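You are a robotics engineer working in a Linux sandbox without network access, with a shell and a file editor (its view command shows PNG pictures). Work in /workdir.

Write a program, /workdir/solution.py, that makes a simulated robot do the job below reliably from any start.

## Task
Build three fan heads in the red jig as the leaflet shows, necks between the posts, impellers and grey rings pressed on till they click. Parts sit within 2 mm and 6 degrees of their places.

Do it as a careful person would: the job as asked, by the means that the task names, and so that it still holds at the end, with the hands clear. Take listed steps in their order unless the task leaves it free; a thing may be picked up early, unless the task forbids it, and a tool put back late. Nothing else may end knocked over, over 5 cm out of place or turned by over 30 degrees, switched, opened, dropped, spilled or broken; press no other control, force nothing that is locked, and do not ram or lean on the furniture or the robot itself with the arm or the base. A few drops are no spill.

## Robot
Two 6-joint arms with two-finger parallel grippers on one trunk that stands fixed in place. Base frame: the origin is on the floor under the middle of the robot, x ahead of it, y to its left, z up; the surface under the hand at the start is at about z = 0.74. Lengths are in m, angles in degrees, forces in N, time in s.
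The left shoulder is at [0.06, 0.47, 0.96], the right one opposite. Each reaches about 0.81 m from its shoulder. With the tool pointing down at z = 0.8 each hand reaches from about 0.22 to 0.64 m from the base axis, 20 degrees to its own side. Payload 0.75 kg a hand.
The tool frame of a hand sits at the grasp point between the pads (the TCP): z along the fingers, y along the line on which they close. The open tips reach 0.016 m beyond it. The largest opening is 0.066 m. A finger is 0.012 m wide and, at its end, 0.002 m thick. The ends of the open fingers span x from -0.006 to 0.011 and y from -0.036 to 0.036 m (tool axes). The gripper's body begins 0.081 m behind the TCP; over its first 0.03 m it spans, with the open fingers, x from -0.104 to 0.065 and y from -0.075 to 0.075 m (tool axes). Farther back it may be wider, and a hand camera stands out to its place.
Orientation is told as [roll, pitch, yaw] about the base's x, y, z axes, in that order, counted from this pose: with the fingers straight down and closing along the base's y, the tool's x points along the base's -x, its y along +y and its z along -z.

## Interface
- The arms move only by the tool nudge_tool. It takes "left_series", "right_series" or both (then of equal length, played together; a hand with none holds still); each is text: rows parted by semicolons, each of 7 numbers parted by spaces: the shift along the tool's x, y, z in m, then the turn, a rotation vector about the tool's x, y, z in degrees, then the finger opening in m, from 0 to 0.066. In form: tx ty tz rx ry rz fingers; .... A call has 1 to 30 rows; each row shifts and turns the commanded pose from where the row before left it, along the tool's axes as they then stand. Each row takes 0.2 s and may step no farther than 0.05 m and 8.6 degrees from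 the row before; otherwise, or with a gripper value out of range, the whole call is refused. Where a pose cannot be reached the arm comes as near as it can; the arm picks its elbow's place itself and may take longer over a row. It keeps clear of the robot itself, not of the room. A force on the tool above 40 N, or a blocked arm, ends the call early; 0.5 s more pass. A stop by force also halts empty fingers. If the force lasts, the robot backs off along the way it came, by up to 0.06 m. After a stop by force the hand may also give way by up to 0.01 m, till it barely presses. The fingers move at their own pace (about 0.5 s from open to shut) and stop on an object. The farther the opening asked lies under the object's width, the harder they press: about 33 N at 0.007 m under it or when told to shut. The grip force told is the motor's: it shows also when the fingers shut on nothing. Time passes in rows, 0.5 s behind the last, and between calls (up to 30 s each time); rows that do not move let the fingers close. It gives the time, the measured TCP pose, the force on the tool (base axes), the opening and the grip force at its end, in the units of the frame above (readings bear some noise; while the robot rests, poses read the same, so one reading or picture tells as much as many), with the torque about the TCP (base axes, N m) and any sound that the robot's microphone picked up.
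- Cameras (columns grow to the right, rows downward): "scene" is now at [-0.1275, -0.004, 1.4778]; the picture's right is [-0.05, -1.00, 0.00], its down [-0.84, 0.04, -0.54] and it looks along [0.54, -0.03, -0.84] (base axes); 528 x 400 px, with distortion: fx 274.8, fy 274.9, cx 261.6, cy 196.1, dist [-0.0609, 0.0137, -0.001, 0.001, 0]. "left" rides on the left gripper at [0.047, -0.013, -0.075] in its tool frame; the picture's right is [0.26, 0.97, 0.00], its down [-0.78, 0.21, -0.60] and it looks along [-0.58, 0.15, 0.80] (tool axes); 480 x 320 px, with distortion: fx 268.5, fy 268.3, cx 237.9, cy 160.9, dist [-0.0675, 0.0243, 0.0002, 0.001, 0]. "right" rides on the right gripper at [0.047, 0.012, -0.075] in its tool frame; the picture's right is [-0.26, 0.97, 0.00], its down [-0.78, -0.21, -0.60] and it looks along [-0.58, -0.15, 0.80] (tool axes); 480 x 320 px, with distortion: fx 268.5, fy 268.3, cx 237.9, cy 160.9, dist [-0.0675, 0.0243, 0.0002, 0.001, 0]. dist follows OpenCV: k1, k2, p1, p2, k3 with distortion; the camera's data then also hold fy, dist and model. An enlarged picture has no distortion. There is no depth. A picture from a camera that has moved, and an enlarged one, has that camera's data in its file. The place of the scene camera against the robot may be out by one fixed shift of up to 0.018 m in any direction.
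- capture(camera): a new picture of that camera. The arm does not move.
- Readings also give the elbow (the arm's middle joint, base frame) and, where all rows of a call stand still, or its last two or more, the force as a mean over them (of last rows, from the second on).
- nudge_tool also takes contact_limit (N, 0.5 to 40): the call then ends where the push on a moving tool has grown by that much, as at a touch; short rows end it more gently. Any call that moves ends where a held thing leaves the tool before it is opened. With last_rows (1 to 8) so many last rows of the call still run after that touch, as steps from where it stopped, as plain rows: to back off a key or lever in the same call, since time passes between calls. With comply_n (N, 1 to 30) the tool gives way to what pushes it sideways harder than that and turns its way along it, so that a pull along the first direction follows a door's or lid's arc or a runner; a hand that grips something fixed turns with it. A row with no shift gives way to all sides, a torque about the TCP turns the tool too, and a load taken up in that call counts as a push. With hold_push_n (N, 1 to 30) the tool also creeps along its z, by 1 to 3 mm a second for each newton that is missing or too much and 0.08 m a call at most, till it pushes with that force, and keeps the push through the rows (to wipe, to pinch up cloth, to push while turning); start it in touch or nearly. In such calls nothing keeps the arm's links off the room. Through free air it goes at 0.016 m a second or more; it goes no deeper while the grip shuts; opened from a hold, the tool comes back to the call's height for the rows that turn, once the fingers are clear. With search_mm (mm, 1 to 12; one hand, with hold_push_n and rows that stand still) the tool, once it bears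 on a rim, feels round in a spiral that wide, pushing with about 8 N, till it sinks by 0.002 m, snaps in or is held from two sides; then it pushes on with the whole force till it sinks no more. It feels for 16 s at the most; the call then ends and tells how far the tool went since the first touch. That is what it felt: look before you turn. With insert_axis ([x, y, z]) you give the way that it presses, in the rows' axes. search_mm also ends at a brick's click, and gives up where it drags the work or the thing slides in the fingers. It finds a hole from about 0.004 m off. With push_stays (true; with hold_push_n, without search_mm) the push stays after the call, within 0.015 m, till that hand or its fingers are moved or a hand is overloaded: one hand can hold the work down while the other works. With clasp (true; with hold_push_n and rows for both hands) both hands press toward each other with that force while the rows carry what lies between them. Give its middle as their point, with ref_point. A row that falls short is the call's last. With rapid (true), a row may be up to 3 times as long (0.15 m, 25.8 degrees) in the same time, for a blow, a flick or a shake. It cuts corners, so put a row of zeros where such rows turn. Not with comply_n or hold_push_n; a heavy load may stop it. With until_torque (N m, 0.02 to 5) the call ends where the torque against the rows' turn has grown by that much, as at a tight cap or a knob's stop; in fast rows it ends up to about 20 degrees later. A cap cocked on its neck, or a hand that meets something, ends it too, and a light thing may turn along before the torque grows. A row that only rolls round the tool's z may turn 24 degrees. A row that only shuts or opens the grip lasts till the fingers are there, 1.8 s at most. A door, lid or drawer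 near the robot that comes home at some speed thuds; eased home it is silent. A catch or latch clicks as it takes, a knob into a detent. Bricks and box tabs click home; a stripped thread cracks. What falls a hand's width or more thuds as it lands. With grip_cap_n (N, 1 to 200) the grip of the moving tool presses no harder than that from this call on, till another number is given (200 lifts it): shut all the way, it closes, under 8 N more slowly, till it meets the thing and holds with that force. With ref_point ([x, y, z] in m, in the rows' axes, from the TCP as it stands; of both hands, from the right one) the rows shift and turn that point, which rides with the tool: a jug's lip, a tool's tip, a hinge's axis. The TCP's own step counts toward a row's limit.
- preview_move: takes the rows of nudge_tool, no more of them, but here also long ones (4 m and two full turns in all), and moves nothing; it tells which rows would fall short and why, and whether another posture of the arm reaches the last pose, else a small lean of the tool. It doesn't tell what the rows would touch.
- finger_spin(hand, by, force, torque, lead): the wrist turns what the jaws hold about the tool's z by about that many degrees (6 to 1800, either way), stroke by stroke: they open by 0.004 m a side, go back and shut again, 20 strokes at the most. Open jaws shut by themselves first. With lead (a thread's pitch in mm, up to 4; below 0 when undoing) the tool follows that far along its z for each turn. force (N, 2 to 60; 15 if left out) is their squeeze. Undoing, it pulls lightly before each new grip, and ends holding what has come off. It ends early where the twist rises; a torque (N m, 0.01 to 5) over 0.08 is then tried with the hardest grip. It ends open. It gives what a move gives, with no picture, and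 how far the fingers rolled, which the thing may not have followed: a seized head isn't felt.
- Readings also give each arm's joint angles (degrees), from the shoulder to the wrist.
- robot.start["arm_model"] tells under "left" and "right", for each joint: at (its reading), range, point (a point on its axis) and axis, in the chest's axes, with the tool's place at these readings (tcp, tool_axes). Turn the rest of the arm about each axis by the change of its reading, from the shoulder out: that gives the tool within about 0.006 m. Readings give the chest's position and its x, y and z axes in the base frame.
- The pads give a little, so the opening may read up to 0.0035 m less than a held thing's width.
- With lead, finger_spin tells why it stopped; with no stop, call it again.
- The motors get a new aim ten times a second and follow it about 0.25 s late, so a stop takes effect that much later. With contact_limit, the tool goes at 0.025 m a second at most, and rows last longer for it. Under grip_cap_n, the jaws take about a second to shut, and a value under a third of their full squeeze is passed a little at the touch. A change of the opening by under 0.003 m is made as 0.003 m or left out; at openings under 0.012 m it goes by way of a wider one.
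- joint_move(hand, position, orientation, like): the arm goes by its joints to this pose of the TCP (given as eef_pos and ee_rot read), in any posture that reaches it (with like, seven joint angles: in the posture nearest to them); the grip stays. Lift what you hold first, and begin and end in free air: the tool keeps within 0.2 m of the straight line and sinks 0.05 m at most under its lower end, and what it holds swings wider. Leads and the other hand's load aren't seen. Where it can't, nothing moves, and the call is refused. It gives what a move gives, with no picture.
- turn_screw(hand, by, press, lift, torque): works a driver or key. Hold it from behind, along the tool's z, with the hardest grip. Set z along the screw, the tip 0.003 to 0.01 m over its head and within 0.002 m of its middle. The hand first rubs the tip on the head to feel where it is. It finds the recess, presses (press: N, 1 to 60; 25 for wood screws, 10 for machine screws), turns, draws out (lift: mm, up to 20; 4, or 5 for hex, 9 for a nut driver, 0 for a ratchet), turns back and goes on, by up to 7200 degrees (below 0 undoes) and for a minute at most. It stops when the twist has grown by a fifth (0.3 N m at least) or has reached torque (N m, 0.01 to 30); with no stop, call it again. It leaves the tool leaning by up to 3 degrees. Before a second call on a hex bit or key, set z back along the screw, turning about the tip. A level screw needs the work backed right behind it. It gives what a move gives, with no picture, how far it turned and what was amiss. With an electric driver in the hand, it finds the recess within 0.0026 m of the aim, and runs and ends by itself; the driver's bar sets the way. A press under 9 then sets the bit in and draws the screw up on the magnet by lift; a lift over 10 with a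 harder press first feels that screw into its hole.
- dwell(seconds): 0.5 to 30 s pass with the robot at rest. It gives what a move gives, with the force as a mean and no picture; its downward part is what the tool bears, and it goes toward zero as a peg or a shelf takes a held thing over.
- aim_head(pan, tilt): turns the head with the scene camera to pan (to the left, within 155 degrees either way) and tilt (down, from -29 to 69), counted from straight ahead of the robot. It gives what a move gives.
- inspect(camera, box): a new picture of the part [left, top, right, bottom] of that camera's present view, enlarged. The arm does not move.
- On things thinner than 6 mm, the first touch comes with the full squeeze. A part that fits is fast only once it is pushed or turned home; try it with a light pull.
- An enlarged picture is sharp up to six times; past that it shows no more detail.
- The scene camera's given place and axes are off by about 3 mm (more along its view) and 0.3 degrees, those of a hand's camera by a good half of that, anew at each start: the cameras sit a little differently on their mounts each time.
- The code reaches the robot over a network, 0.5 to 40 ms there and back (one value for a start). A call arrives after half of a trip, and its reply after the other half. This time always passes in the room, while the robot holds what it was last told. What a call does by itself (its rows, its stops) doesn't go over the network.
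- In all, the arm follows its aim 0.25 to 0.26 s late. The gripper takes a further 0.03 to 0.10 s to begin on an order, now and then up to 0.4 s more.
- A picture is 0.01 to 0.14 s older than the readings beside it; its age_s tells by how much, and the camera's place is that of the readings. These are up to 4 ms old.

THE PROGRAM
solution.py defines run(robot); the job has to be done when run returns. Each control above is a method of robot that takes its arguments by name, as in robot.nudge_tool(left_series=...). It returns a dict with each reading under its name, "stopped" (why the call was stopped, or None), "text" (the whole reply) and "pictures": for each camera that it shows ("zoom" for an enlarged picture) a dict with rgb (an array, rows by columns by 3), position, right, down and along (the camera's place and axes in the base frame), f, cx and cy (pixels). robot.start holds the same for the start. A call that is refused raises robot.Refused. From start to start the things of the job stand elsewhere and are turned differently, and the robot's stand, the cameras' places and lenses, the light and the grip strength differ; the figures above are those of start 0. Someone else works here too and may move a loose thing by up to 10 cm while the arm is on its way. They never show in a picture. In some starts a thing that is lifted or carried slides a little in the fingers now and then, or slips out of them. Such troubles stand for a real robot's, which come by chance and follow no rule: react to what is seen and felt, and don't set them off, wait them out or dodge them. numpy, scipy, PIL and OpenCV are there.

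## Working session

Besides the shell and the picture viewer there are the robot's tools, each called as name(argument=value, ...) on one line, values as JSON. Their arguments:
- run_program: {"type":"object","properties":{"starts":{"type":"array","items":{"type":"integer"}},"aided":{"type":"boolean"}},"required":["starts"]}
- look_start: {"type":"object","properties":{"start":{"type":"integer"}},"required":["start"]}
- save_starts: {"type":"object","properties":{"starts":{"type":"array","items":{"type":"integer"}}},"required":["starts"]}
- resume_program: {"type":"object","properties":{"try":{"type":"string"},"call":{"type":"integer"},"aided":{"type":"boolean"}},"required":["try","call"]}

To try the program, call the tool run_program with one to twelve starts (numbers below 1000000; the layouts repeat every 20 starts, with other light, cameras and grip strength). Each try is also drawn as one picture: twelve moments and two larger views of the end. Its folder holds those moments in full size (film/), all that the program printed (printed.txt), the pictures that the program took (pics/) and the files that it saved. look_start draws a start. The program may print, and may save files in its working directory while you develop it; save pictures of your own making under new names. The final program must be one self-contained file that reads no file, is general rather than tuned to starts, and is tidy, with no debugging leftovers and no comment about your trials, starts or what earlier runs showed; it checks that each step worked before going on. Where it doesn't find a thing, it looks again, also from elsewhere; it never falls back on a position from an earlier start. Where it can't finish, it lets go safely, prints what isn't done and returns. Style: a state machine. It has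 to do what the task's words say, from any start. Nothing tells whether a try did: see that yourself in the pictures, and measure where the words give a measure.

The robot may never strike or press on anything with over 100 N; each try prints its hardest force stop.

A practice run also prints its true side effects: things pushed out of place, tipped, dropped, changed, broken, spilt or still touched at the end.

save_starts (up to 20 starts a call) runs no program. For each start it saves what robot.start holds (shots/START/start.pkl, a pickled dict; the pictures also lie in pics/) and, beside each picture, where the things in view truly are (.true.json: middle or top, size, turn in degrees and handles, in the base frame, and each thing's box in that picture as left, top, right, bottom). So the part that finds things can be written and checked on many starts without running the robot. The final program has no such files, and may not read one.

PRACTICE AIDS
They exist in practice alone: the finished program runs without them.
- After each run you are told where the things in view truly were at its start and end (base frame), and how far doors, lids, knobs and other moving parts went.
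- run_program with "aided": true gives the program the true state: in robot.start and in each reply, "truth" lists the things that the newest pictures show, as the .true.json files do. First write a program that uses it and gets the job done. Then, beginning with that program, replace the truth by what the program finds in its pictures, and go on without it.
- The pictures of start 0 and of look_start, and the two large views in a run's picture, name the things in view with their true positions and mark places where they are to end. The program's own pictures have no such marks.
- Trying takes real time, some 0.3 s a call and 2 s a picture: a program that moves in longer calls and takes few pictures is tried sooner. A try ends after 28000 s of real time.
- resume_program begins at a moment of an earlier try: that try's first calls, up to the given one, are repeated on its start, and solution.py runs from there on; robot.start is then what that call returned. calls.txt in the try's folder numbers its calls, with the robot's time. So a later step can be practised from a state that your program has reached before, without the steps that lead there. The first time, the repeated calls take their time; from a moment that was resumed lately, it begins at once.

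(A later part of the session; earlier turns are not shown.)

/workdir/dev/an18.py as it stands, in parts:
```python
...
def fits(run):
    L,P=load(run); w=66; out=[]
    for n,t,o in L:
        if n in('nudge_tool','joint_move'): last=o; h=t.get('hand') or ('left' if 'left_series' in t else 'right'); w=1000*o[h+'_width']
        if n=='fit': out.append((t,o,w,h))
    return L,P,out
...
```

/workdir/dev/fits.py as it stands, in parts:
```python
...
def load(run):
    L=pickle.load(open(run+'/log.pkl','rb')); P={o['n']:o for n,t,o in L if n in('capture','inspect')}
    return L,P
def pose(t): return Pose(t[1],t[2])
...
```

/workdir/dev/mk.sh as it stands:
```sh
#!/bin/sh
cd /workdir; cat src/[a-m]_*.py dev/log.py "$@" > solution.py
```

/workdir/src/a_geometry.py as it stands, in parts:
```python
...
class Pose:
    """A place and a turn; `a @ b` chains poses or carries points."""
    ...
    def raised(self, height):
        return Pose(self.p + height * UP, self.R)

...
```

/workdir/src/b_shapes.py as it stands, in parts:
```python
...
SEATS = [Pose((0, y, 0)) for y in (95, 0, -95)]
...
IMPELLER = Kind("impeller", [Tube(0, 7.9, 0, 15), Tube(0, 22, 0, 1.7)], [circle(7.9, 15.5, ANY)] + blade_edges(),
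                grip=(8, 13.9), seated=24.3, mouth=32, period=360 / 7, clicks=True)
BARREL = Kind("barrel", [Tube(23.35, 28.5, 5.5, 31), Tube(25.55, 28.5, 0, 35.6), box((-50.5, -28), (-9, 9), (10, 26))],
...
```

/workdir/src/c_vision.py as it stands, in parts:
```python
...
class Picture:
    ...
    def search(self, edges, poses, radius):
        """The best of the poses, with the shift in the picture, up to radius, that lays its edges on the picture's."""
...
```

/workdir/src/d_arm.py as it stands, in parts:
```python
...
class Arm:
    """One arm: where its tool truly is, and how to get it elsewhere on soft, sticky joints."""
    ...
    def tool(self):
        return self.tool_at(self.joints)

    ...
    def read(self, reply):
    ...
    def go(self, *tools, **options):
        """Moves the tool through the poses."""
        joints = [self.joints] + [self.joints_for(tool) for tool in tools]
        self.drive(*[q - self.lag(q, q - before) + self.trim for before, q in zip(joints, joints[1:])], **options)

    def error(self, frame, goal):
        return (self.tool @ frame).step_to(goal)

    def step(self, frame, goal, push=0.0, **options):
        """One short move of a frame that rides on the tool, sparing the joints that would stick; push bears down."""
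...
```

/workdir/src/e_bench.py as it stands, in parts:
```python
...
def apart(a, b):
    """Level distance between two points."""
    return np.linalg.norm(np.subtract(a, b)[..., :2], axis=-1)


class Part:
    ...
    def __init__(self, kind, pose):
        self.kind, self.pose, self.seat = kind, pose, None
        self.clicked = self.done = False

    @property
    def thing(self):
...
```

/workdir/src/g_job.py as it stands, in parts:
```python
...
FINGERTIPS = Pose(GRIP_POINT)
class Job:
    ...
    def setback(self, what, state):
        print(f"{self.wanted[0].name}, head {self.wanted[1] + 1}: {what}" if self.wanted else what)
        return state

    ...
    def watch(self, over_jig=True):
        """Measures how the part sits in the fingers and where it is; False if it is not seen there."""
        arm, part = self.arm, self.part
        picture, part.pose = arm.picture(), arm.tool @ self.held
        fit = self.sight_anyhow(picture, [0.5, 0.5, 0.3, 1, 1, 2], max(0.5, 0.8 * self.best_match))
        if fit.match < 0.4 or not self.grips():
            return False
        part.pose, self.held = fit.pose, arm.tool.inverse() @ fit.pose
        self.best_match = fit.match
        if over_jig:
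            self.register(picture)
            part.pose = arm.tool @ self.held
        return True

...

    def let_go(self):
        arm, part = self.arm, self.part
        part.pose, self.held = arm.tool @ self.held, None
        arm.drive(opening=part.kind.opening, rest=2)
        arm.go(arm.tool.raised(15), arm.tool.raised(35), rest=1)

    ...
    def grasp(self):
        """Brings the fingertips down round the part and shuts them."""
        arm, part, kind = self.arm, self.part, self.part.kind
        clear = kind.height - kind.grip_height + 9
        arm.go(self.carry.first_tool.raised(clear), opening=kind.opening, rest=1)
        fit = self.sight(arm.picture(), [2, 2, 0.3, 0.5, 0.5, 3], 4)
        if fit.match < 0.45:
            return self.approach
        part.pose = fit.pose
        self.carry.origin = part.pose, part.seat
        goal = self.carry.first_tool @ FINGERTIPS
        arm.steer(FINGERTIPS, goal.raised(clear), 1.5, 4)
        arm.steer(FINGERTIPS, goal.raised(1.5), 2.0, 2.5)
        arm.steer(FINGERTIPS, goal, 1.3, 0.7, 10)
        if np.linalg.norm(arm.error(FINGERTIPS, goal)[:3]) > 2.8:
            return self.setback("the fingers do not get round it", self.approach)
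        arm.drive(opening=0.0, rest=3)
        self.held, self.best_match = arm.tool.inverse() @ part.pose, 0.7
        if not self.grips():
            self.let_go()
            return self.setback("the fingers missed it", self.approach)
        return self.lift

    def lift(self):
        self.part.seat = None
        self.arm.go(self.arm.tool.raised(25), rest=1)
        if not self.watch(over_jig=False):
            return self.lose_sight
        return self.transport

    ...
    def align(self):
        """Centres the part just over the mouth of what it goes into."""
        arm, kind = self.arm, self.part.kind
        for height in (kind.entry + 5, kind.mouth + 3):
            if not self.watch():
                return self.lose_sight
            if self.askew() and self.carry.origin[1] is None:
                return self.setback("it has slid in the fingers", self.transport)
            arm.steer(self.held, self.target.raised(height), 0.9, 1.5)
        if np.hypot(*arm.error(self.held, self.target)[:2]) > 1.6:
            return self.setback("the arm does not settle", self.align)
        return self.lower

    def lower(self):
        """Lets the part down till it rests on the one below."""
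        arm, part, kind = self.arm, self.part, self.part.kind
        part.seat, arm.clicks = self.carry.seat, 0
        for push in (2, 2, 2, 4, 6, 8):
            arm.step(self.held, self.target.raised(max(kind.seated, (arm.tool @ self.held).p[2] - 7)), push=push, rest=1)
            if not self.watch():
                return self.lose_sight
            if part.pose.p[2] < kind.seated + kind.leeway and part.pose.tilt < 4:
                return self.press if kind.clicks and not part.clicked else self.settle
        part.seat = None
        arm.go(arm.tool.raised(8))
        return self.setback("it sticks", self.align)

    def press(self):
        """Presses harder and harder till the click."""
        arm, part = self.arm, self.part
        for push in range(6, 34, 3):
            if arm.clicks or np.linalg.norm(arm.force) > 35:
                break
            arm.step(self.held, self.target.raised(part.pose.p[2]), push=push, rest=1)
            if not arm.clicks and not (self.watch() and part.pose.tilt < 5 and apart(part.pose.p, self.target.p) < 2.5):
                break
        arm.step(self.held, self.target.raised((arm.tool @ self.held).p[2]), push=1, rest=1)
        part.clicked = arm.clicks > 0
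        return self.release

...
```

```bash
cd /workdir; grep -h "LIFT" runs/019_start20/log.txt runs/018_start39/log.txt | cut -c1-100 | awk '{printf "%s ", $5} END {print ""}'; grep -h "APPROACH" runs/018_start39/log.txt | awk 'NR<12 || NR>50' | cut -c1-110; awk '$1>=918 && $1<=960' runs/018_start39/log.txt | cut -c1-160 | grep -v "fit jig"
```

```text
53.400000000000006 53.900000000000006 54.6 54.800000000000004 53.199999999999996 16.5 16.299999999999997 16.5 16.299999999999997 14.5 14.3 14.3 14.3 55.800000000000004 55.599999999999994 55.4 55.800000000000004 55.4 31.2 31.2 31.3 31.3 54.4 55.800000000000004 55.0 55.0 54.1 52.900000000000006 52.900000000000006 53.1 52.900000000000006 52.900000000000006 16.299999999999997 16.6 16.299999999999997 16.6 14.3 14.5 14.5 55.0 55.9 55.4 31.3 31.3 54.1 53.8 54.5 
  47    68 APPROACH left rear grille [-13.6 256.1  -6. ] seat 0 t30 h-12/-8 c4
  79   106 APPROACH left rear grille [ 16.9 345.4  -5.9] seat None t30 h-24/-72 c18
  98   139 APPROACH right rear grille [-239.    17.2   -9.7] seat 1 t39 h44/12 c12
 131   170 APPROACH left rear grille [ 42.  429.6  -6. ] seat None t30 h-28/-68 c10
 152   203 APPROACH right rear grille [-238.4   16.1   -9.7] seat 2 t30 h48/4 c3
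 179   226 APPROACH right motor [ -42.3 -275.9   -6.4] seat None t30 h8/48 c7
 200   249 APPROACH left motor [-244.    15.3   -9.7] seat 0 t30 h-48/-12 c3
 227   274 APPROACH right motor [ -38.6 -365.7   -6.5] seat 1 t33 h24/48 c8
 264   308 APPROACH right motor [ -33.5 -458.    -6.6] seat 2 t30 h-8/12 c3
 290   336 APPROACH right impeller [  23.3 -273.8   -5.6] seat None t30 h32/68 c6
 309   370 APPROACH left impeller [-240.6   18.7   -9.7] seat 0 t30 h-48/-16 c1
 761   746 APPROACH left impeller [-162.3   -7.5   -9.7] seat 0 t30 h-48/-16 c1
 774   756 APPROACH left impeller [-160.2   -7.6   -9.6] seat 0 t30 h-48/-16 c1
 778   763 APPROACH right impeller [-158.1   -7.3   -9.5] seat 1 t36 h44/32 c5
 816   792 APPROACH right impeller [  32.4 -362.4   -5.7] seat 2 t30 h-4/12 c1
 854   826 APPROACH left barrel [-87.5 280.5  -6.3] seat 1 t39 h-52/-52 c11
 886   858 APPROACH left barrel [-59.9 366.9  -6.5] seat None t30 h-68/-68 c12
 906   888 APPROACH right barrel [-238.2   19.1   -9.7] seat 2 t30 h60/60 c4
 953   927 APPROACH right circuit board carrier [ 112.8 -267.3   -6.2] seat 1 t36 h32/48 c5
 982   949 APPROACH right circuit board carrier [ 116.9 -357.2   -6.3] seat 2 t30 h-12/12 c2
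1019   987 APPROACH left grey ring [ 70.7 234.7  -6.2] seat 1 t39 h-12/-36 c10
1053  1013 APPROACH left grey ring [ 95.6 317.6  -6.3] seat None t30 h0/-48 c11
1074  1037 APPROACH right grey ring [-235.8   17.4   -9.7] seat 2 t30 h44/8 c5
 918   906 ALIGN
 919   906       fit barrel 0.79/300 [ 0.1 -0.1  0.1 -0.1 -0.4 -0.2]
 919   906     watch True slide [ 0.1 -0.1  0.1 -0.1 -0.4 -0.2] at [-0.9 -4.4 41.5 -0.8  0.1 -0.3] f [-12.1  -7.1   1.3]
 924   909       fit barrel 0.80/301 [ 0.1 -0.2  0.  -0.5 -0.3  1.4]
 924   909     watch True slide [ 0.1 -0.2  0.  -0.5 -0.3  1.4] at [-0.3 -0.6 33.7 -0.9  0.1  1.5] f [-3.1 -1.   0.2]
 925   910 LOWER [-0.3  0.2 -3.9  0.5 -0.4 -1.4]
 926   911     push 2 f [1.4 1.3 8.4]
 927   911       fit barrel 0.87/279 [ 0.1 -0.1  0.  -0.  -0.2  0.6]
 927   911     watch True slide [ 0.1 -0.1  0.  -0.  -0.2  0.6] at [ 2.7 -2.1  4.9 -0.3  0.1  1.8] f [1.4 1.3 8.4]
 928   912     push 2 f [ 1.5 -0.1  8.2]
 929   912       fit barrel 0.87/279 [-0.  -0.1  0.  -0.2 -0.   0.4]
 929   912     watch True slide [-0.  -0.1  0.  -0.2 -0.   0.4] at [ 2.9 -2.   4.6 -0.3  0.1  2. ] f [ 1.5 -0.1  8.2]
 930   913     push 2 f [ 1.6 -0.5  8.3]
 931   913       fit barrel 0.88/280 [ 0.  -0.1  0.  -0.2 -0.  -0.1]
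 931   913     watch True slide [ 0.  -0.1  0.  -0.2 -0.  -0.1] at [ 3.1 -2.2  4.6 -0.2  0.2  1.6] f [ 1.6 -0.5  8.3]
 932   914     push 4 f [ 2.8 -0.6 11.1]
 933   914       fit barrel 0.87/280 [-0.2 -0.2  0.2 -0.   0.2 -1.4]
 933   914     watch True slide [-0.2 -0.2  0.2 -0.   0.2 -1.4] at [ 3.5 -2.   4.3  0.   0.2 -0.2] f [ 2.8 -0.6 11.1]
 934   915     push 6 f [-1.7 -1.7 11.9]
 935   915       fit barrel 0.90/280 [-0.1 -0.1  0.  -0.1  0.2 -1.5]
 935   915     watch True slide [-0.1 -0.1  0.  -0.1  0.2 -1.5] at [ 3.3 -1.8  4.3 -0.1  0.4 -1.3] f [-1.7 -1.7 11.9]
 936   916     push 8 f [ 0.4 -0.2 14.6]
 937   916       fit barrel 0.90/278 [-0.1 -0.2  0.  -0.4  0.2  0. ]
 937   916     watch True slide [-0.1 -0.2  0.  -0.4  0.2  0. ] at [ 3.1 -1.6  4.3 -0.4  0.5 -0.8] f [ 0.4 -0.2 14.6]
 938   917 ### SETBACK it sticks
 938   917 ALIGN
 939   917       fit barrel 0.82/300 [ 0.   0.2 -0.   0.3 -0.  -0.6]
 939   917     watch True slide [ 0.   0.2 -0.   0.3 -0.  -0.6] at [ 2.9 -1.9  8.8 -0.3  0.7 -1.3] f [-0.9 -0.5 -6. ]
 942   919       fit barrel 0.86/300 [ 0.2 -0.2  0.  -0.5 -0.4 -0.9]
 942   919     watch True slide [ 0.2 -0.2  0.  -0.5 -0.4 -0.9] at [ 0.2  0.3 35.6 -1.  -0.1 -0.2] f [-6.4 -2.2 -1.6]
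 944   920 LOWER [-0.7  0.2 -2.9  0.7 -0.2 -0.4]
 945   921     push 2 f [-0.9  0.1  5. ]
 946   921       fit barrel 0.94/270 [ 0.  -0.2  0.1 -0.3 -0.   0.1]
 946   921     watch True slide [ 0.  -0.2  0.1 -0.3 -0.   0.1] at [-0.6 -0.4  0.3 -0.9  0.3  0.8] f [-0.9  0.1  5. ]
 946   921 SETTLE
 947   922     push 7 f [ 3.6  1.8 10.5]
 948   923     push 1 f [-5.2 -3.2  4.6]
 949   923       fit barrel 0.94/260 [-0.1 -0.1  0.  -0.2  0.1  0.6]
 949   923     watch True slide [-0.1 -0.1  0.  -0.2  0.1  0.6] at [ 0.3  0.1  0.2 -0.5  0.4  1.2] f [-5.2 -3.2  4.6]
 949   923 RELEASE
 952   927 VERIFY
 953   927       fit barrel 0.89/288 [-0.   0.1 -0.2 -0.   0.1 -0.1]
 953   927    SEATED barrel 2 True [0.3 0.2 0. ]
 953   927 APPROACH right circuit board carrier [ 112.8 -267.3   -6.2] seat 1 t36 h32/48 c5
 955   929       fit circuit board carrier 1.00/286 [-2.2  0.6  0.   0.1 -0.   4.6]
 955   929 GRASP
 957   930       fit circuit board carrier 0.93/263 [ 0.1 -0.1  0.3  0.1  0.1 -3.5]
```

```bash
cd /workdir; python3 - <<'E'
exec(open('/workdir/dev/fits.py').read().split("if __name__")[0])
L,P=load('/workdir/runs/018_start39')
a=Arm(type('R',(),{'start':L[0][2]})(),'left')
for n,t,o in L:
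    if n=='nudge_tool' and (310<=o['n']<=337 or 352<=o['n']<=358):
        print(o['n'],np.array(o['left_eef_pos'])*1000,o['left_ee_rot'],'w',o['left_width'],'f',o['left_wrist_force'],o['left_gripper_force'], o['left_joint angles'])
E
python3 dev/fits.py runs/018_start39 311,313,325,327 2 1.2
```

```text
310 [350.5  22.1 810.1] [1.9, 27.8, 138.3] w 0.066 f [-0.4, 2.8, 3.1] 0.1 [59.4, 32.9, 0.0, 97.2, -16.0, 23.5, -149.5]
312 [355.2  24.9 775.2] [1.9, 27.6, 138.5] w 0.026 f [-1.9, 3.1, 4.2] 0.1 [58.7, 37.3, 0.0, 97.2, -18.8, 19.3, -147.0]
314 [355.2  22.1 777.5] [1.8, 27.7, 138.6] w 0.026 f [-2.6, 5.9, 1.1] 0.0 [59.0, 37.4, 0.0, 96.5, -19.0, 20.0, -146.5]
315 [354.5  20.8 778.1] [2.1, 27.9, 138.9] w 0.026 f [0.8, -2.0, 0.4] 0.0 [59.1, 37.4, 0.0, 96.5, -18.8, 19.7, -146.3]
316 [354.6  20.3 778.3] [2.2, 28.0, 138.9] w 0.026 f [1.4, -2.7, 0.3] 0.0 [59.1, 37.4, 0.0, 96.5, -18.8, 19.5, -146.4]
317 [354.1  21.8 777.2] [2.0, 27.7, 138.8] w 0.026 f [2.4, -3.5, 0.5] 0.0 [59.1, 37.4, 0.0, 96.7, -18.9, 19.8, -146.3]
318 [354.2  22.2 777. ] [1.9, 27.7, 138.7] w 0.026 f [1.4, -2.1, 1.0] 0.0 [59.1, 37.4, 0.0, 96.7, -19.2, 19.8, -146.1]
319 [354.4  22.6 776.9] [1.9, 27.7, 138.9] w 0.026 f [2.4, -3.7, 0.7] 0.0 [59.1, 37.4, 0.0, 96.8, -19.4, 19.8, -145.8]
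320 [353.   23.1 766. ] [1.7, 27.6, 138.2] w 0.026 f [-0.4, -0.5, 2.9] 0.1 [59.1, 38.6, 0.0, 96.9, -20.2, 18.5, -145.5]
321 [352.3  21.7 767.4] [1.6, 27.8, 137.8] w 0.0 f [1.0, -0.4, 4.9] 25.6 [59.2, 38.5, 0.0, 96.9, -20.4, 18.4, -145.4]
322 [351.8  22.5 766. ] [1.7, 27.6, 138.0] w 0.026 f [-0.9, 0.1, 2.3] 0.0 [59.2, 38.6, 0.0, 97.0, -20.2, 18.5, -145.4]
323 [351.5  21.4 800. ] [1.9, 27.7, 137.8] w 0.026 f [2.9, -5.7, -6.8] 0.0 [59.2, 34.3, 0.0, 97.0, -16.2, 22.4, -149.9]
324 [353.1  20.2 810.8] [2.2, 28.2, 138.3] w 0.066 f [-0.4, -2.1, 2.9] 0.0 [59.1, 33.1, 0.0, 96.7, -15.5, 23.2, -150.3]
326 [356.4  19.9 777. ] [2.0, 28.3, 138.6] w 0.026 f [-3.4, 7.2, 3.6] 0.1 [59.0, 37.6, 0.0, 96.3, -19.5, 19.3, -146.0]
328 [356.5  19.5 768.6] [1.9, 27.8, 138.6] w 0.026 f [-5.2, 7.0, 4.1] 0.2 [59.0, 38.9, 0.0, 95.8, -19.6, 19.1, -145.8]
329 [356.9  18.3 766.3] [2.0, 28.2, 138.5] w 0.026 f [1.5, -2.0, 3.8] 0.1 [59.0, 39.2, 0.0, 95.8, -20.1, 18.3, -145.4]
330 [356.   20.2 765.2] [1.8, 27.7, 138.7] w 0.026 f [0.3, 1.0, 0.3] 0.0 [59.0, 39.3, 0.0, 95.8, -20.1, 18.9, -145.2]
331 [356.2  20.2 765.3] [1.7, 27.7, 138.7] w 0.026 f [-2.1, 6.2, 0.7] 0.0 [59.1, 39.3, 0.0, 95.8, -20.6, 19.0, -144.7]
332 [355.5  20.6 765.2] [1.7, 27.4, 139.1] w 0.026 f [-2.5, 6.4, 1.4] 0.0 [59.1, 39.3, 0.0, 95.7, -20.6, 19.4, -144.3]
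333 [356.3  18.9 766.4] [2.0, 27.9, 139.2] w 0.026 f [0.2, 0.5, 1.5] 0.1 [59.2, 39.3, 0.0, 95.7, -20.7, 19.0, -144.1]
334 [355.8  19.2 766.1] [2.0, 27.7, 139.3] w 0.026 f [0.2, -1.2, -0.4] 0.1 [59.2, 39.3, 0.0, 95.7, -20.3, 19.1, -144.4]
335 [357.4  18.7 769.3] [1.8, 28.2, 139.1] w 0.0 f [2.2, -1.4, 1.1] 25.5 [59.2, 38.9, 0.0, 95.7, -21.4, 19.1, -143.6]
336 [356.6  19.6 768.1] [1.7, 28.1, 139.1] w 0.026 f [1.5, -2.7, 1.7] 0.0 [59.2, 38.9, 0.0, 96.0, -21.6, 18.9, -143.4]
337 [355.6  20.  801.9] [1.7, 27.8, 139.0] w 0.026 f [0.6, -1.3, -5.9] 0.1 [59.2, 34.5, 0.0, 95.9, -17.1, 23.3, -148.2]
352 [356.6  19.9 765. ] [1.9, 27.7, 139.5] w 0.026 f [4.3, -4.4, -1.2] 0.1 [59.1, 39.4, 0.0, 95.7, -20.9, 19.1, -143.7]
353 [356.6  21.8 764.3] [1.4, 27.3, 139.3] w 0.026 f [-2.0, 5.1, -0.1] 0.0 [59.1, 39.4, 0.0, 95.7, -21.2, 19.7, -143.5]
354 [356.9  20.5 765.2] [1.8, 27.6, 139.5] w 0.026 f [-1.7, 4.1, -0.4] 0.0 [59.1, 39.4, 0.0, 95.6, -21.0, 19.3, -143.6]
355 [357.4  20.5 765.4] [1.7, 27.6, 139.6] w 0.026 f [-1.2, 2.5, 0.2] 0.0 [59.1, 39.4, 0.0, 95.6, -21.3, 19.4, -143.2]
356 [357.5  18.6 768.6] [1.7, 27.9, 139.4] w 0.0 f [-2.3, 3.5, 2.1] 25.9 [59.2, 39.1, 0.0, 95.4, -21.2, 19.5, -143.5]
357 [358.5  18.4 769.2] [1.6, 28.3, 139.4] w 0.026 f [0.4, 1.3, 2.5] 0.0 [59.2, 39.1, 0.0, 95.4, -22.1, 19.2, -142.6]
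358 [358.6  17.2 803.7] [1.5, 28.0, 139.1] w 0.026 f [1.1, -1.5, -4.7] 0.2 [59.2, 34.9, 0.0, 94.9, -17.7, 23.9, -147.6]
```

View /tmp/a.png

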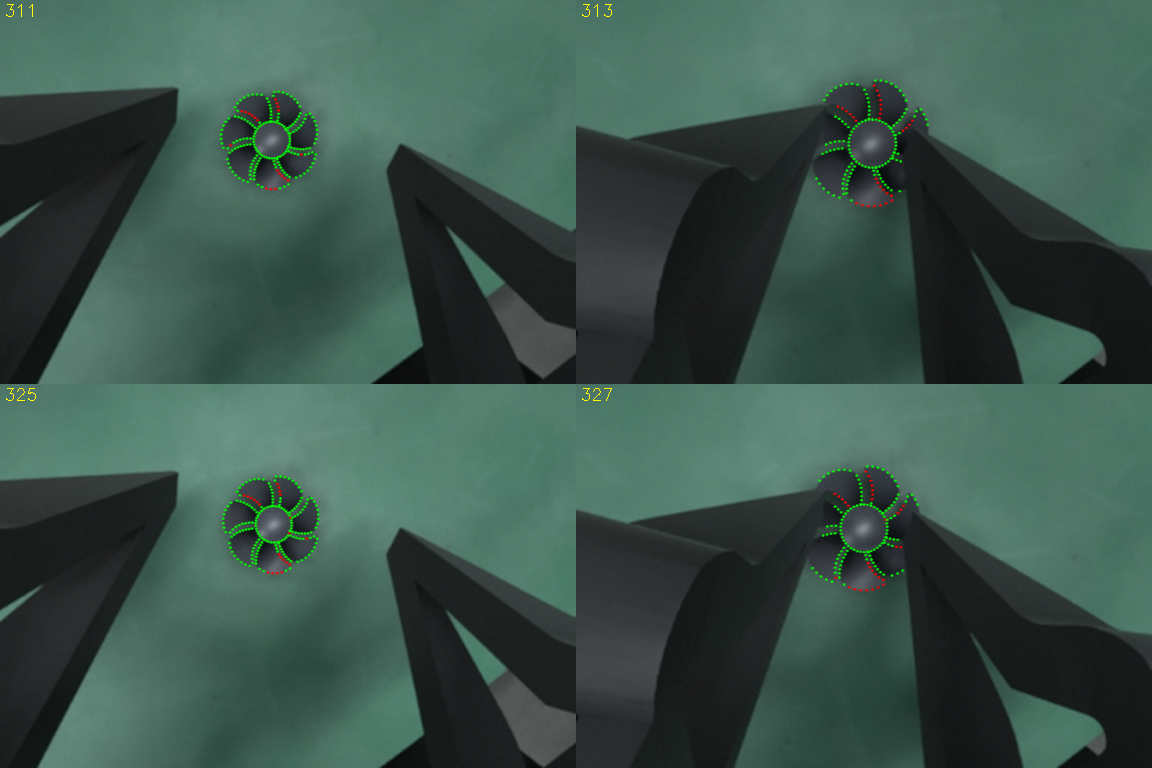

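```bash
cd /workdir; awk '$1>=918 && $1<=931' runs/018_start39/log.txt | grep "fit jig"| cut -c1-160; python3 - <<'E'
exec(open('/workdir/dev/fits.py').read().split("if __name__")[0])
L,P=load('/workdir/runs/018_start39')
for n,t,o in L:
    if n=='nudge_tool' and (917<=o['n']<=930 or 940<=o['n']<=946):
        print(o['n'],np.array(o['right_eef_pos'])*1000,o['right_ee_rot'],'f',o['right_wrist_force'], o['right_joint angles'],t['right_series'].count(';')+1)
E
cat > dev/stat.py <<'E'
"""match statistics per state and shape, from log.txt files"""
import sys,re,collections,numpy as np
M=collections.defaultdict(list); J=collections.defaultdict(list)
for r in sys.argv[1:]:
    st=None; last={}
    for l in open(r+'/log.txt'):
        w=l.split()
        if w[2].isupper() and w[2] not in('SEATED','FOUND'): st=w[2]
        m=re.search(r'fit (.*) (\d\.\d\d)/(\d+) \[(.*)\]',l)
        if m:
            k=(m[1][-8:],st); key=(w[0],k)
            if key in last: M[k][last[key]]=max(M[k][last[key]],float(m[2]))
            else: last[key]=len(M[k]); M[k].append(float(m[2]))
            if m[1]=='jig' and st!='CALIBRATE': J[st].append([int(m[3])]+[float(x) for x in m[4].split()])
for n in sorted({k[0] for k in M}): print(n,' '.join('%s %.2f/%.2f'%(k[1][:5].lower(),min(v),np.median(v)) for k,v in M.items() if k[0]==n))
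for k,v in J.items(): v=np.array(v); print('jig',k,'count min',v[:,0].min(),'rms',np.sqrt((v[:,1:]**2).mean(0)).round(2),'max',abs(v[:,1:]).max(0))
E
python3 dev/stat.py runs/018_start39 runs/019_start20; grep -h "push" runs/019_start20/log.txt | awk '$4>=6 && $4!=7' | cut -c1-70 | head -40; grep -h "heard" runs/019_start20/log.txt
```

```text
 919   906       fit jig 1.00/123 [-0.3  0.1  0.1  0.  -0.  -0. ]
 924   909       fit jig 1.00/117 [ 0.4 -0.2  0.2  0.1 -0.  -0. ]
 927   911       fit jig 0.95/123 [-0.3  0.3  0.3  0.1 -0.1  0. ]
 929   912       fit jig 0.95/118 [-0.  -0.   0.1  0.  -0.   0. ]
 931   913       fit jig 0.93/114 [ 0.1 -0.  -0.2 -0.1 -0.  -0. ]
918 [ 587.3 -117.2  840.2] [0.8, 28.4, -121.1] f [-12.1, -7.1, 1.3] [29.8, 48.7, 0.0, 60.3, 17.6, 46.7, 141.8] 11
920 [ 587.3 -111.7  831.3] [0.7, 28.7, -121.1] f [-14.6, -8.1, 1.5] [30.2, 50.0, 0.0, 59.6, 17.9, 45.8, 141.8] 1
921 [ 587.6 -111.5  832.2] [0.5, 28.8, -121.1] f [-9.6, -3.5, -1.2] [30.2, 50.0, 0.0, 59.4, 18.2, 46.1, 141.5] 1
922 [ 588.6 -112.   832.8] [0.6, 29.0, -121.0] f [4.8, 4.3, -0.4] [30.0, 50.0, 0.0, 59.4, 18.4, 45.9, 141.2] 1
923 [ 588.2 -113.8  832.3] [0.3, 28.7, -121.0] f [-3.1, -1.0, 0.2] [29.9, 50.0, 0.0, 59.4, 18.4, 46.4, 141.0] 1
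925 [ 589.  -113.6  807.5] [-0.2, 28.9, -121.4] f [0.3, 0.3, 3.2] [29.7, 52.5, 0.0, 59.7, 20.0, 43.9, 139.5] 1
926 [ 590.8 -115.2  803.6] [-0.2, 29.2, -121.5] f [1.4, 1.3, 8.4] [29.4, 52.8, 0.0, 59.9, 20.5, 43.1, 138.8] 2
928 [ 591.1 -115.2  803.4] [-0.4, 29.4, -121.8] f [1.5, -0.1, 8.2] [29.4, 52.8, 0.0, 60.0, 20.8, 42.9, 138.8] 2
930 [ 591.3 -115.3  803.2] [-0.6, 29.5, -122.2] f [1.6, -0.5, 8.3] [29.3, 52.8, 0.0, 60.1, 21.2, 42.8, 138.7] 2
940 [ 590.4 -112.3  834.2] [0.1, 30.4, -120.1] f [11.8, 5.8, -4.5] [29.4, 49.9, 0.0, 59.8, 21.1, 45.4, 137.9] 1
941 [ 588.2 -112.8  833.6] [0.1, 29.9, -119.3] f [-6.4, -2.2, -1.6] [29.4, 49.9, 0.0, 59.8, 21.0, 46.0, 137.2] 1
943 [ 588.9 -115.   805.7] [-0.9, 29.5, -120.0] f [-7.4, -3.0, 2.0] [29.1, 52.7, 0.0, 59.7, 22.4, 44.3, 135.9] 1
944 [ 589.1 -113.4  806.1] [-0.5, 30.0, -118.9] f [-0.5, -1.2, -0.1] [29.1, 52.8, 0.0, 59.7, 23.2, 44.0, 134.3] 1
945 [ 588.2 -113.6  798.4] [-0.7, 30.0, -118.8] f [-0.9, 0.1, 5.0] [29.1, 53.4, 0.0, 60.0, 23.8, 43.4, 133.6] 2
 carrier appro 0.90/0.97 grasp 0.89/0.93 lift 0.78/0.85 align 0.80/0.81 lower 0.76/0.83 settl 0.75/0.79 verif 0.89/0.96 put_d 0.90/0.90
barrel appro 0.65/0.72 grasp 0.71/0.74 lift 0.77/0.80 align 0.72/0.81 lower 0.84/0.88 settl 0.85/0.92 verif 0.80/0.83 put_d 0.73/0.76
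fingers calib 0.60/0.95
impeller appro 0.82/0.89 grasp 0.75/0.79 lift 0.88/0.97 put_d 0.76/0.77 align 0.70/0.80 lower 0.62/0.70 press 0.67/0.71 verif 0.61/0.63
jig calib 0.91/0.99 align 0.93/0.99 lower 0.91/0.97 settl 0.90/0.99 verif 0.97/1.00 press 0.97/0.99
motor appro 0.69/0.86 grasp 0.52/0.93 lift 0.64/0.94 put_d 0.69/0.70 align 0.62/0.94 lower 0.67/0.92 settl 0.67/0.89 verif 0.69/0.97
r grille appro 0.76/0.83 grasp 0.68/0.77 lift 0.62/0.71 align 0.68/0.74 lower 0.72/0.75 settl 0.72/0.77 verif 0.82/0.88 put_d 0.60/0.61
rey ring appro 0.61/0.81 grasp 0.82/0.86 lift 0.83/0.89 align 0.74/0.79 lower 0.79/0.82 press 0.79/0.85 verif 0.80/0.82 put_d 0.83/0.87
jig ALIGN count min 85.0 rms [0.32 0.29 0.41 0.06 0.07 0.06] max [1.2 0.9 2.  0.1 0.2 0.1]
jig LOWER count min 83.0 rms [0.22 0.3  0.23 0.05 0.06 0.05] max [0.6 0.8 0.6 0.1 0.1 0.1]
jig SETTLE count min 87.0 rms [0.15 0.13 0.14 0.04 0.04 0.06] max [0.6 0.5 0.5 0.1 0.1 0.1]
jig VERIFY count min 141.0 rms [0.28 0.48 0.21 0.08 0.07 0.07] max [0.7 0.9 0.6 0.2 0.1 0.1]
jig PRESS count min 87.0 rms [0.13 0.17 0.13 0.04 0.03 0.05] max [0.3 0.6 0.5 0.1 0.1 0.1]
 327   350     push 6 f [-10.7   9.7  11.1]
 329   351     push 9 f [ 7.3 -4.9 14.7]
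 331   352     push 12 f [-0.4  0.8 17.2]
 360   380     push 6 f [8.9 7.1 9.4]
 362   381     push 9 f [ 2.9  2.2 11.5]
 364   382     push 12 f [ 3.   1.6 15.2]
 366   383     push 15 f [ 6.5  6.  17.9]
 368   384     push 18 f [ 6.   4.8 21.3]
 396   409     push 6 f [5.  3.  9.6]
 398   410     push 9 f [ 2.1  2.  12.1]
 400   411     push 12 f [-1.4 -1.  15.5]
 402   412     push 15 f [ 6.1  4.4 18.4]
 404   413     push 18 f [ 9.8  6.4 19.9]
 730   776     push 6 f [-9.   8.3  9.1]
 732   777     push 9 f [-9.8  7.3 12.6]
 734   778     push 12 f [-9.2  7.2 14.6]
 736   779     push 15 f [ 10.7 -10.6  17.4]
 738   780     push 18 f [ 0.3 -1.8 20.6]
 780   823     push 6 f [-3.4 -3.4  7.3]
 782   824     push 9 f [-2.2 -2.5 12.6]
 784   825     push 12 f [ 8.   7.5 15.4]
 786   826     push 15 f [-5.8 -4.7 17.1]
 788   827     push 18 f [ 3.3  3.3 20. ]
 790   828     push 21 f [-4.  -3.4 21.9]
 847   890     push 6 f [-1.   0.1  9.1]
 849   890     push 9 f [-1.7  0.4 13.2]
 851   892     push 12 f [-5.1 -2.4 15.5]
 853   892     push 15 f [ 2.1  1.1 18.7]
 855   894     push 18 f [ 6.8  2.9 20.8]
 857   894     push 21 f [10.   3.8 21.1]
 331   352   !! nudge_tool None ['heard: snap']
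 368   384   !! nudge_tool None ['heard: snap']
 404   413   !! nudge_tool None ['heard: snap']
 738   780   !! nudge_tool None ['heard: snap']
 790   828   !! nudge_tool None ['heard: snap']
 857   894   !! nudge_tool None ['heard: snap']
```

```bash
cd /workdir; cat > dev/ed.py <<'E'
def sub(f,a,b):
    f='/workdir/src/'+f; s=open(f).read(); assert s.count(a)==1,(f,a,s.count(a)); open(f,'w').write(s.replace(a,b))
E
python3 - <<'E'
exec(open('/workdir/dev/ed.py').read())
sub('b_shapes.py',"grip=(8, 13.9)","grip=(8, 12.6)")
sub('e_bench.py',"""        self.clicked = self.done = False
""","""        self.clicked = self.done = False
        self.misses = 0
""")
f='g_job.py'
sub(f,"""        goal = self.carry.first_tool @ FINGERTIPS
""","""        goal = (self.carry.first_tool @ FINGERTIPS).raised(-min(part.misses, 3))
""")
sub(f,"""        if np.linalg.norm(arm.error(FINGERTIPS, goal)[:3]) > 2.8:""","""        if np.linalg.norm(arm.error(FINGERTIPS, goal)[:3]) > 2.8 + part.misses:""")
sub(f,"""            self.let_go()
            return self.setback("the fingers missed it\"""","""            part.misses += 1
            self.let_go()
            return self.setback("the fingers missed it\"""")
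sub(f,"""        self.part.seat = None
        self.arm.go(self.arm.tool.raised(25), rest=1)""","""        self.part.seat, self.part.misses, self.arm.trim = None, 0, np.zeros(6)
        self.arm.go(self.arm.tool.raised(25), rest=1)""")
sub(f,"""        for height in (kind.entry + 5, kind.mouth + 3):
""","""        for height in (kind.entry + 5, kind.mouth + 3)[int((arm.tool @ self.held).p[2] < kind.entry):]:
""")
sub(f,"""                return self.press if kind.clicks and not part.clicked else self.settle
        part.seat = None
        arm.go(arm.tool.raised(8))
""","""                return self.press if kind.clicks and not part.clicked else self.settle
            if apart(part.pose.p, self.target.p) > 1.8:
                break
        part.seat = None
        arm.go(arm.tool.raised(max(4, kind.mouth + 5 - part.pose.p[2])), rest=1)
""")
sub(f,"""            arm.step(self.held, self.target.raised(part.pose.p[2]), push=push, rest=1)
            if not arm.clicks and not (self.watch() and part.pose.tilt < 5 and apart(part.pose.p, self.target.p) < 2.5):
                break
        arm.step(self.held, self.target.raised((arm.tool @ self.held).p[2]), push=1, rest=1)
""","""            self.bear_down(self.target, push)
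            if push % 6 == 0 and not arm.clicks:
                if not (self.watch() and part.pose.tilt < 5 and apart(part.pose.p, self.target.p) < 2.5):
                    break
        self.bear_down(self.target, 1)
""")
sub(f,"for push in range(6, 34, 3):","for push in range(9, 34, 3):")
sub(f,"""        arm, part = self.arm, self.part
        middle = Pose(SEATS[part.seat].p, self.target.R)
        arm.step(self.held, self.target.raised(part.pose.p[2]), push=7)
        for _ in range(5):
            arm.step(self.held, middle.raised((arm.tool @ self.held).p[2]), push=1, rest=1)
            if not self.watch() or apart(part.pose.p, middle.p) < 0.7:
                break
""","""        middle = Pose(SEATS[self.part.seat].p, self.target.R)
        self.bear_down(self.target, 7)
        for _ in range(6):
            self.bear_down(middle, 1)
            if apart((self.arm.tool @ self.held).p, middle.p) < 0.6:
                break
""")
sub(f,"""    def let_go(self):""","""    def bear_down(self, place, push):
        \"\"\"Pushes the held part down with that many newtons, and steers it toward the place.\"\"\"
        self.arm.step(self.held, place.raised((self.arm.tool @ self.held).p[2]), push=push, rest=1)

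    def let_go(self):""")
E
dev/mk.sh dev/x5.py; python3 -c "import solution"
```

```text
(no output)
```

run_program(starts=[41,42,43,44])

```text
start 41: the program ran to its end; ended at 914 s after 841 calls; force stops 0; side effects: none; picture: runs/020_start41/film.png
truly, at the start (base frame, m): rear grille middle [0.562, 0.202, 0.752], turned -76.0 degrees; small motor middle [0.447, -0.298, 0.758], turned 38.0 degrees; head barrel middle [0.473, 0.198, 0.762], turned -92.0 degrees; circuit board carrier middle [0.601, -0.286, 0.752], turned 172.0 degrees; rear grille middle [0.557, 0.296, 0.752], turned -53.0 degrees; small motor middle [0.453, -0.388, 0.758], turned 47.0 degrees; head barrel middle [0.467, 0.287, 0.762], turned -87.0 degrees; circuit board carrier middle [0.608, -0.376, 0.752], turned -9.0 degrees; rear grille middle [0.549, 0.384, 0.752], turned 115.0 degrees; small motor middle [0.46, -0.48, 0.758], turned -60.0 degrees; head barrel middle [0.458, 0.374, 0.762], turned -81.0 degrees; circuit board carrier middle [0.612, -0.464, 0.752], turned -63.0 degrees; black impeller middle [0.515, -0.296, 0.752], turned 99.0 degrees; grey front ring middle [0.648, 0.214, 0.75], turned -116.0 degrees; black impeller middle [0.526, -0.384, 0.752], turned 167.0 degrees; grey front ring middle [0.64, 0.3, 0.75], turned -91.0 degrees
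truly, at the end (base frame, m): rear grille middle [0.543, 0.035, 0.758], turned -81.0 degrees; head barrel middle [0.533, 0.035, 0.78], turned -90.0 degrees; circuit board carrier middle [0.544, 0.035, 0.801], turned -153.0 degrees; rear grille middle [0.544, -0.06, 0.758], turned -138.0 degrees; head barrel middle [0.533, -0.061, 0.78], turned -90.0 degrees; circuit board carrier middle [0.544, -0.06, 0.801], turned 10.0 degrees; rear grille middle [0.543, -0.154, 0.758], turned 18.0 degrees; head barrel middle [0.532, -0.154, 0.78], turned -90.0 degrees; circuit board carrier middle [0.543, -0.155, 0.801], turned -27.0 degrees; grey front ring middle [0.544, 0.035, 0.804], turned -151.0 degrees; grey front ring middle [0.544, -0.061, 0.804], turned -126.0 degrees; grey front ring middle [0.543, -0.154, 0.804], turned 94.0 degrees; motor tray middle [0.533, -0.382, 0.745], turned -85.0 degrees; cable box middle [0.397, 0.723, 0.75], turned -82.0 degrees; spare cell box middle [0.489, 0.718, 0.752], turned -96.0 degrees; housing tray middle [0.547, 0.293, 0.745], turned -85.0 degrees
barrel, head 3: [495] the fingers do not get round it
barrel, head 3: [511] the fingers do not get round it
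barrel, head 3: [526] the fingers do not get round it
barrel, head 3: [541] the fingers do not get round it
barrel, head 3: [559] the fingers do not get round it
barrel, head 3: [577] the fingers do not get round it
barrel, head 3: [592] the fingers do not get round it
All three fan heads are built.
real 908 cpu 71 calls 841

start 42: the program ran to its end; ended at 948 s after 935 calls; force stops 0; side effects: none; picture: runs/020_start42/film.png
truly, at the start (base frame, m): rear grille middle [0.5, 0.26, 0.752], turned -99.0 degrees; small motor middle [0.469, -0.234, 0.758], turned 32.0 degrees; head barrel middle [0.417, 0.292, 0.762], turned -116.0 degrees; circuit board carrier middle [0.624, -0.238, 0.752], turned 166.0 degrees; rear grille middle [0.534, 0.348, 0.752], turned -77.0 degrees; small motor middle [0.466, -0.324, 0.758], turned 41.0 degrees; head barrel middle [0.447, 0.376, 0.762], turned -111.0 degrees; circuit board carrier middle [0.621, -0.328, 0.752], turned -15.0 degrees; rear grille middle [0.561, 0.432, 0.752], turned 92.0 degrees; small motor middle [0.464, -0.416, 0.758], turned -66.0 degrees; head barrel middle [0.475, 0.46, 0.762], turned -105.0 degrees; circuit board carrier middle [0.617, -0.416, 0.752], turned -68.0 degrees; black impeller middle [0.537, -0.239, 0.752], turned 93.0 degrees; grey front ring middle [0.584, 0.236, 0.75], turned -139.0 degrees; black impeller middle [0.539, -0.328, 0.752], turned 162.0 degrees; grey front ring middle [0.611, 0.318, 0.75], turned -115.0 degrees
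truly, at the end (base frame, m): rear grille middle [0.543, 0.086, 0.758], turned -88.0 degrees; head barrel middle [0.532, 0.086, 0.78], turned -89.0 degrees; circuit board carrier middle [0.543, 0.086, 0.801], turned -152.0 degrees; rear grille middle [0.544, -0.01, 0.758], turned -85.0 degrees; head barrel middle [0.533, -0.01, 0.78], turned -89.0 degrees; circuit board carrier middle [0.545, -0.01, 0.801], turned 21.0 degrees; rear grille middle [0.543, -0.105, 0.758], turned 2.0 degrees; head barrel middle [0.533, -0.105, 0.78], turned -91.0 degrees; circuit board carrier middle [0.543, -0.105, 0.801], turned -33.0 degrees; grey front ring middle [0.543, 0.086, 0.804], turned -149.0 degrees; grey front ring middle [0.544, -0.01, 0.804], turned -142.0 degrees; grey front ring middle [0.543, -0.105, 0.804], turned 93.0 degrees; housing tray middle [0.523, 0.349, 0.745], turned -109.0 degrees; motor tray middle [0.546, -0.326, 0.745], turned -91.0 degrees; cable box middle [0.397, 0.773, 0.75], turned -82.0 degrees
motor, head 1: [189] it sticks
barrel, head 3: [507] the fingers do not get round it
barrel, head 3: [522] the fingers do not get round it
barrel, head 3: [554] it sticks
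barrel, head 3: [561] it sticks
barrel, head 3: [567] it sticks
barrel, head 3: [574] the arm does not settle
barrel, head 3: [581] the arm does not settle
barrel, head 3: [588] the arm does not settle
barrel, head 3: [595] the arm does not settle
barrel, head 3: [602] the arm does not settle
barrel, head 3: [609] the arm does not settle
barrel, head 3: [616] the arm does not settle
barrel, head 3: [623] the arm does not settle
barrel, head 3: [630] the arm does not settle
barrel, head 3: [637] the arm does not settle
barrel, head 3: [644] the arm does not settle
barrel, head 3: [645] it has slid in the fingers
All three fan heads are built.
real 953 cpu 65 calls 935

start 43: the program ran to its end; ended at 665 s after 580 calls; force stops 0; side effects: none; picture: runs/020_start43/film.png
truly, at the start (base frame, m): rear grille middle [0.505, 0.213, 0.752], turned -77.0 degrees; small motor middle [0.389, -0.286, 0.758], turned 44.0 degrees; head barrel middle [0.417, 0.211, 0.762], turned -94.0 degrees; circuit board carrier middle [0.542, -0.258, 0.752], turned 178.0 degrees; rear grille middle [0.504, 0.307, 0.752], turned -55.0 degrees; small motor middle [0.404, -0.374, 0.758], turned 53.0 degrees; head barrel middle [0.413, 0.3, 0.762], turned -89.0 degrees; circuit board carrier middle [0.557, -0.346, 0.752], turned -3.0 degrees; rear grille middle [0.498, 0.395, 0.752], turned 114.0 degrees; small motor middle [0.421, -0.465, 0.758], turned -54.0 degrees; head barrel middle [0.407, 0.388, 0.762], turned -83.0 degrees; circuit board carrier middle [0.571, -0.433, 0.752], turned -57.0 degrees; black impeller middle [0.457, -0.276, 0.752], turned 105.0 degrees; grey front ring middle [0.592, 0.222, 0.75], turned -117.0 degrees; black impeller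 middle [0.477, -0.363, 0.752], turned 173.0 degrees; grey front ring middle [0.587, 0.308, 0.75], turned -93.0 degrees
truly, at the end (base frame, m): head barrel middle [0.533, 0.086, 0.78], turned -88.0 degrees; circuit board carrier middle [0.542, -0.258, 0.752], turned 178.0 degrees; head barrel middle [0.532, -0.01, 0.78], turned -90.0 degrees; circuit board carrier middle [0.557, -0.346, 0.752], turned -3.0 degrees; rear grille middle [0.543, -0.106, 0.758], turned 24.0 degrees; head barrel middle [0.328, -0.001, 0.758], turned -75.0 degrees; circuit board carrier middle [0.571, -0.433, 0.752], turned -57.0 degrees; black impeller middle [0.543, 0.085, 0.782], turned 155.0 degrees; grey front ring middle [0.592, 0.222, 0.75], turned -117.0 degrees; black impeller middle [0.544, -0.01, 0.782], turned -160.0 degrees; grey front ring middle [0.587, 0.308, 0.75], turned -93.0 degrees; black impeller middle [0.543, -0.105, 0.782], turned -166.0 degrees; grey front ring middle [0.584, 0.398, 0.75], turned 166.0 degrees; housing tray middle [0.494, 0.304, 0.745], turned -87.0 degrees; motor tray middle [0.484, -0.36, 0.745], turned -79.0 degrees; cable box middle [0.398, 0.772, 0.75], turned -82.0 degrees
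rear grille, head 3: [105] none is found within reach
impeller, head 3: [414] the arm does not settle
barrel, head 3: [558] the arm does not settle
barrel, head 3: [559] it has slid in the fingers
Traceback (most recent call last):
  File "solution.py", line 1283, in run
    try: Job(Logged(robot)).run()
         ~~~~~~~~~~~~~~~~~~~~~~^^
  File "solution.py", line 827, in run
    state = self.abandon() if self.spent[self.wanted] == PATIENCE else state()
                                                                       ~~~~~^^
  File "solution.py", line 1259, in g
    r = f(s, *a, **k)
  File "solution.py", line 1036, in lift
    self.arm.go(self.arm.tool.raised(25), rest=1)
    ~~~~~~~~~~~^^^^^^^^^^^^^^^^^^^^^^^^^^^^^^^^^^
  File "solution.py", line 590, in go
    self.drive(*[q - self.lag(q, q - before) + self.trim for before, q in zip(joints, joints[1:])], **options)
    ~~~~~~~~~~^^^^^^^^^^^^^^^^^^^^^^^^^^^^^^^^^^^^^^^^^^^^^^^^^^^^^^^^^^^^^^^^^^^^^^^^^^^^^^^^^^^^^^^^^^^^^^^^
  File "solution.py", line 575, in drive
    self.read(self.robot.nudge_tool(**{self.name + "_series": series}))
    ~~~~~~~~~^^^^^^^^^^^^^^^^^^^^^^^^^^^^^^^^^^^^^^^^^^^^^^^^^^^^^^^^^^
  File "solution.py", line 545, in read
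    self.command, self.in_step = self.joints - self.lag(self.joints, 0), False
                                               ~~~~~~~~^^^^^^^^^^^^^^^^
  File "solution.py", line 585, in lag
    return sag - play * np.clip(change / [0.08, 0.1, 0.15, 0.15, 0.15, 0.2], -1, 1)
                                ~~~~~~~^~~~~~~~~~~~~~~~~~~~~~~~~~~~~~~~~~~~
TypeError: unsupported operand type(s) for /: 'int' and 'list'
real 645 cpu 65 calls 580

start 44: the program ran to its end; ended at 899 s after 822 calls; force stops 0; side effects: none; picture: runs/020_start44/film.png
truly, at the start (base frame, m): rear grille middle [0.611, 0.219, 0.752], turned -77.0 degrees; small motor middle [0.538, -0.24, 0.758], turned 23.0 degrees; head barrel middle [0.522, 0.218, 0.762], turned -94.0 degrees; circuit board carrier middle [0.69, -0.269, 0.752], turned 157.0 degrees; rear grille middle [0.609, 0.313, 0.752], turned -55.0 degrees; small motor middle [0.52, -0.328, 0.758], turned 32.0 degrees; head barrel middle [0.519, 0.307, 0.762], turned -89.0 degrees; circuit board carrier middle [0.673, -0.357, 0.752], turned -25.0 degrees; rear grille middle [0.604, 0.401, 0.752], turned 114.0 degrees; small motor middle [0.503, -0.418, 0.758], turned -75.0 degrees; head barrel middle [0.513, 0.395, 0.762], turned -83.0 degrees; circuit board carrier middle [0.654, -0.443, 0.752], turned -78.0 degrees; black impeller middle [0.604, -0.255, 0.752], turned 84.0 degrees; grey front ring middle [0.697, 0.228, 0.75], turned -118.0 degrees; black impeller middle [0.592, -0.343, 0.752], turned 152.0 degrees; grey front ring middle [0.692, 0.314, 0.75], turned -93.0 degrees
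truly, at the end (base frame, m): head barrel middle [0.532, 0.085, 0.78], turned -89.0 degrees; circuit board carrier middle [0.543, 0.086, 0.801], turned -131.0 degrees; rear grille middle [0.543, -0.01, 0.758], turned -62.0 degrees; head barrel middle [0.533, -0.01, 0.78], turned -90.0 degrees; circuit board carrier middle [0.544, -0.009, 0.801], turned 12.0 degrees; rear grille middle [0.543, -0.105, 0.758], turned 10.0 degrees; head barrel middle [0.532, -0.105, 0.78], turned -90.0 degrees; circuit board carrier middle [0.542, -0.104, 0.801], turned -45.0 degrees; grey front ring middle [0.543, 0.085, 0.804], turned -133.0 degrees; grey front ring middle [0.544, -0.01, 0.804], turned -117.0 degrees; grey front ring middle [0.543, -0.105, 0.804], turned 108.0 degrees; cable box middle [0.398, 0.772, 0.75], turned -82.0 degrees; motor tray middle [0.599, -0.343, 0.745], turned -100.0 degrees; housing tray middle [0.599, 0.31, 0.745], turned -87.0 degrees
rear grille, head 2: [82] it is not where it was
barrel, head 3: [514] the fingers do not get round it
barrel, head 3: [531] the fingers do not get round it
All three fan heads are built.
real 898 cpu 70 calls 822
```

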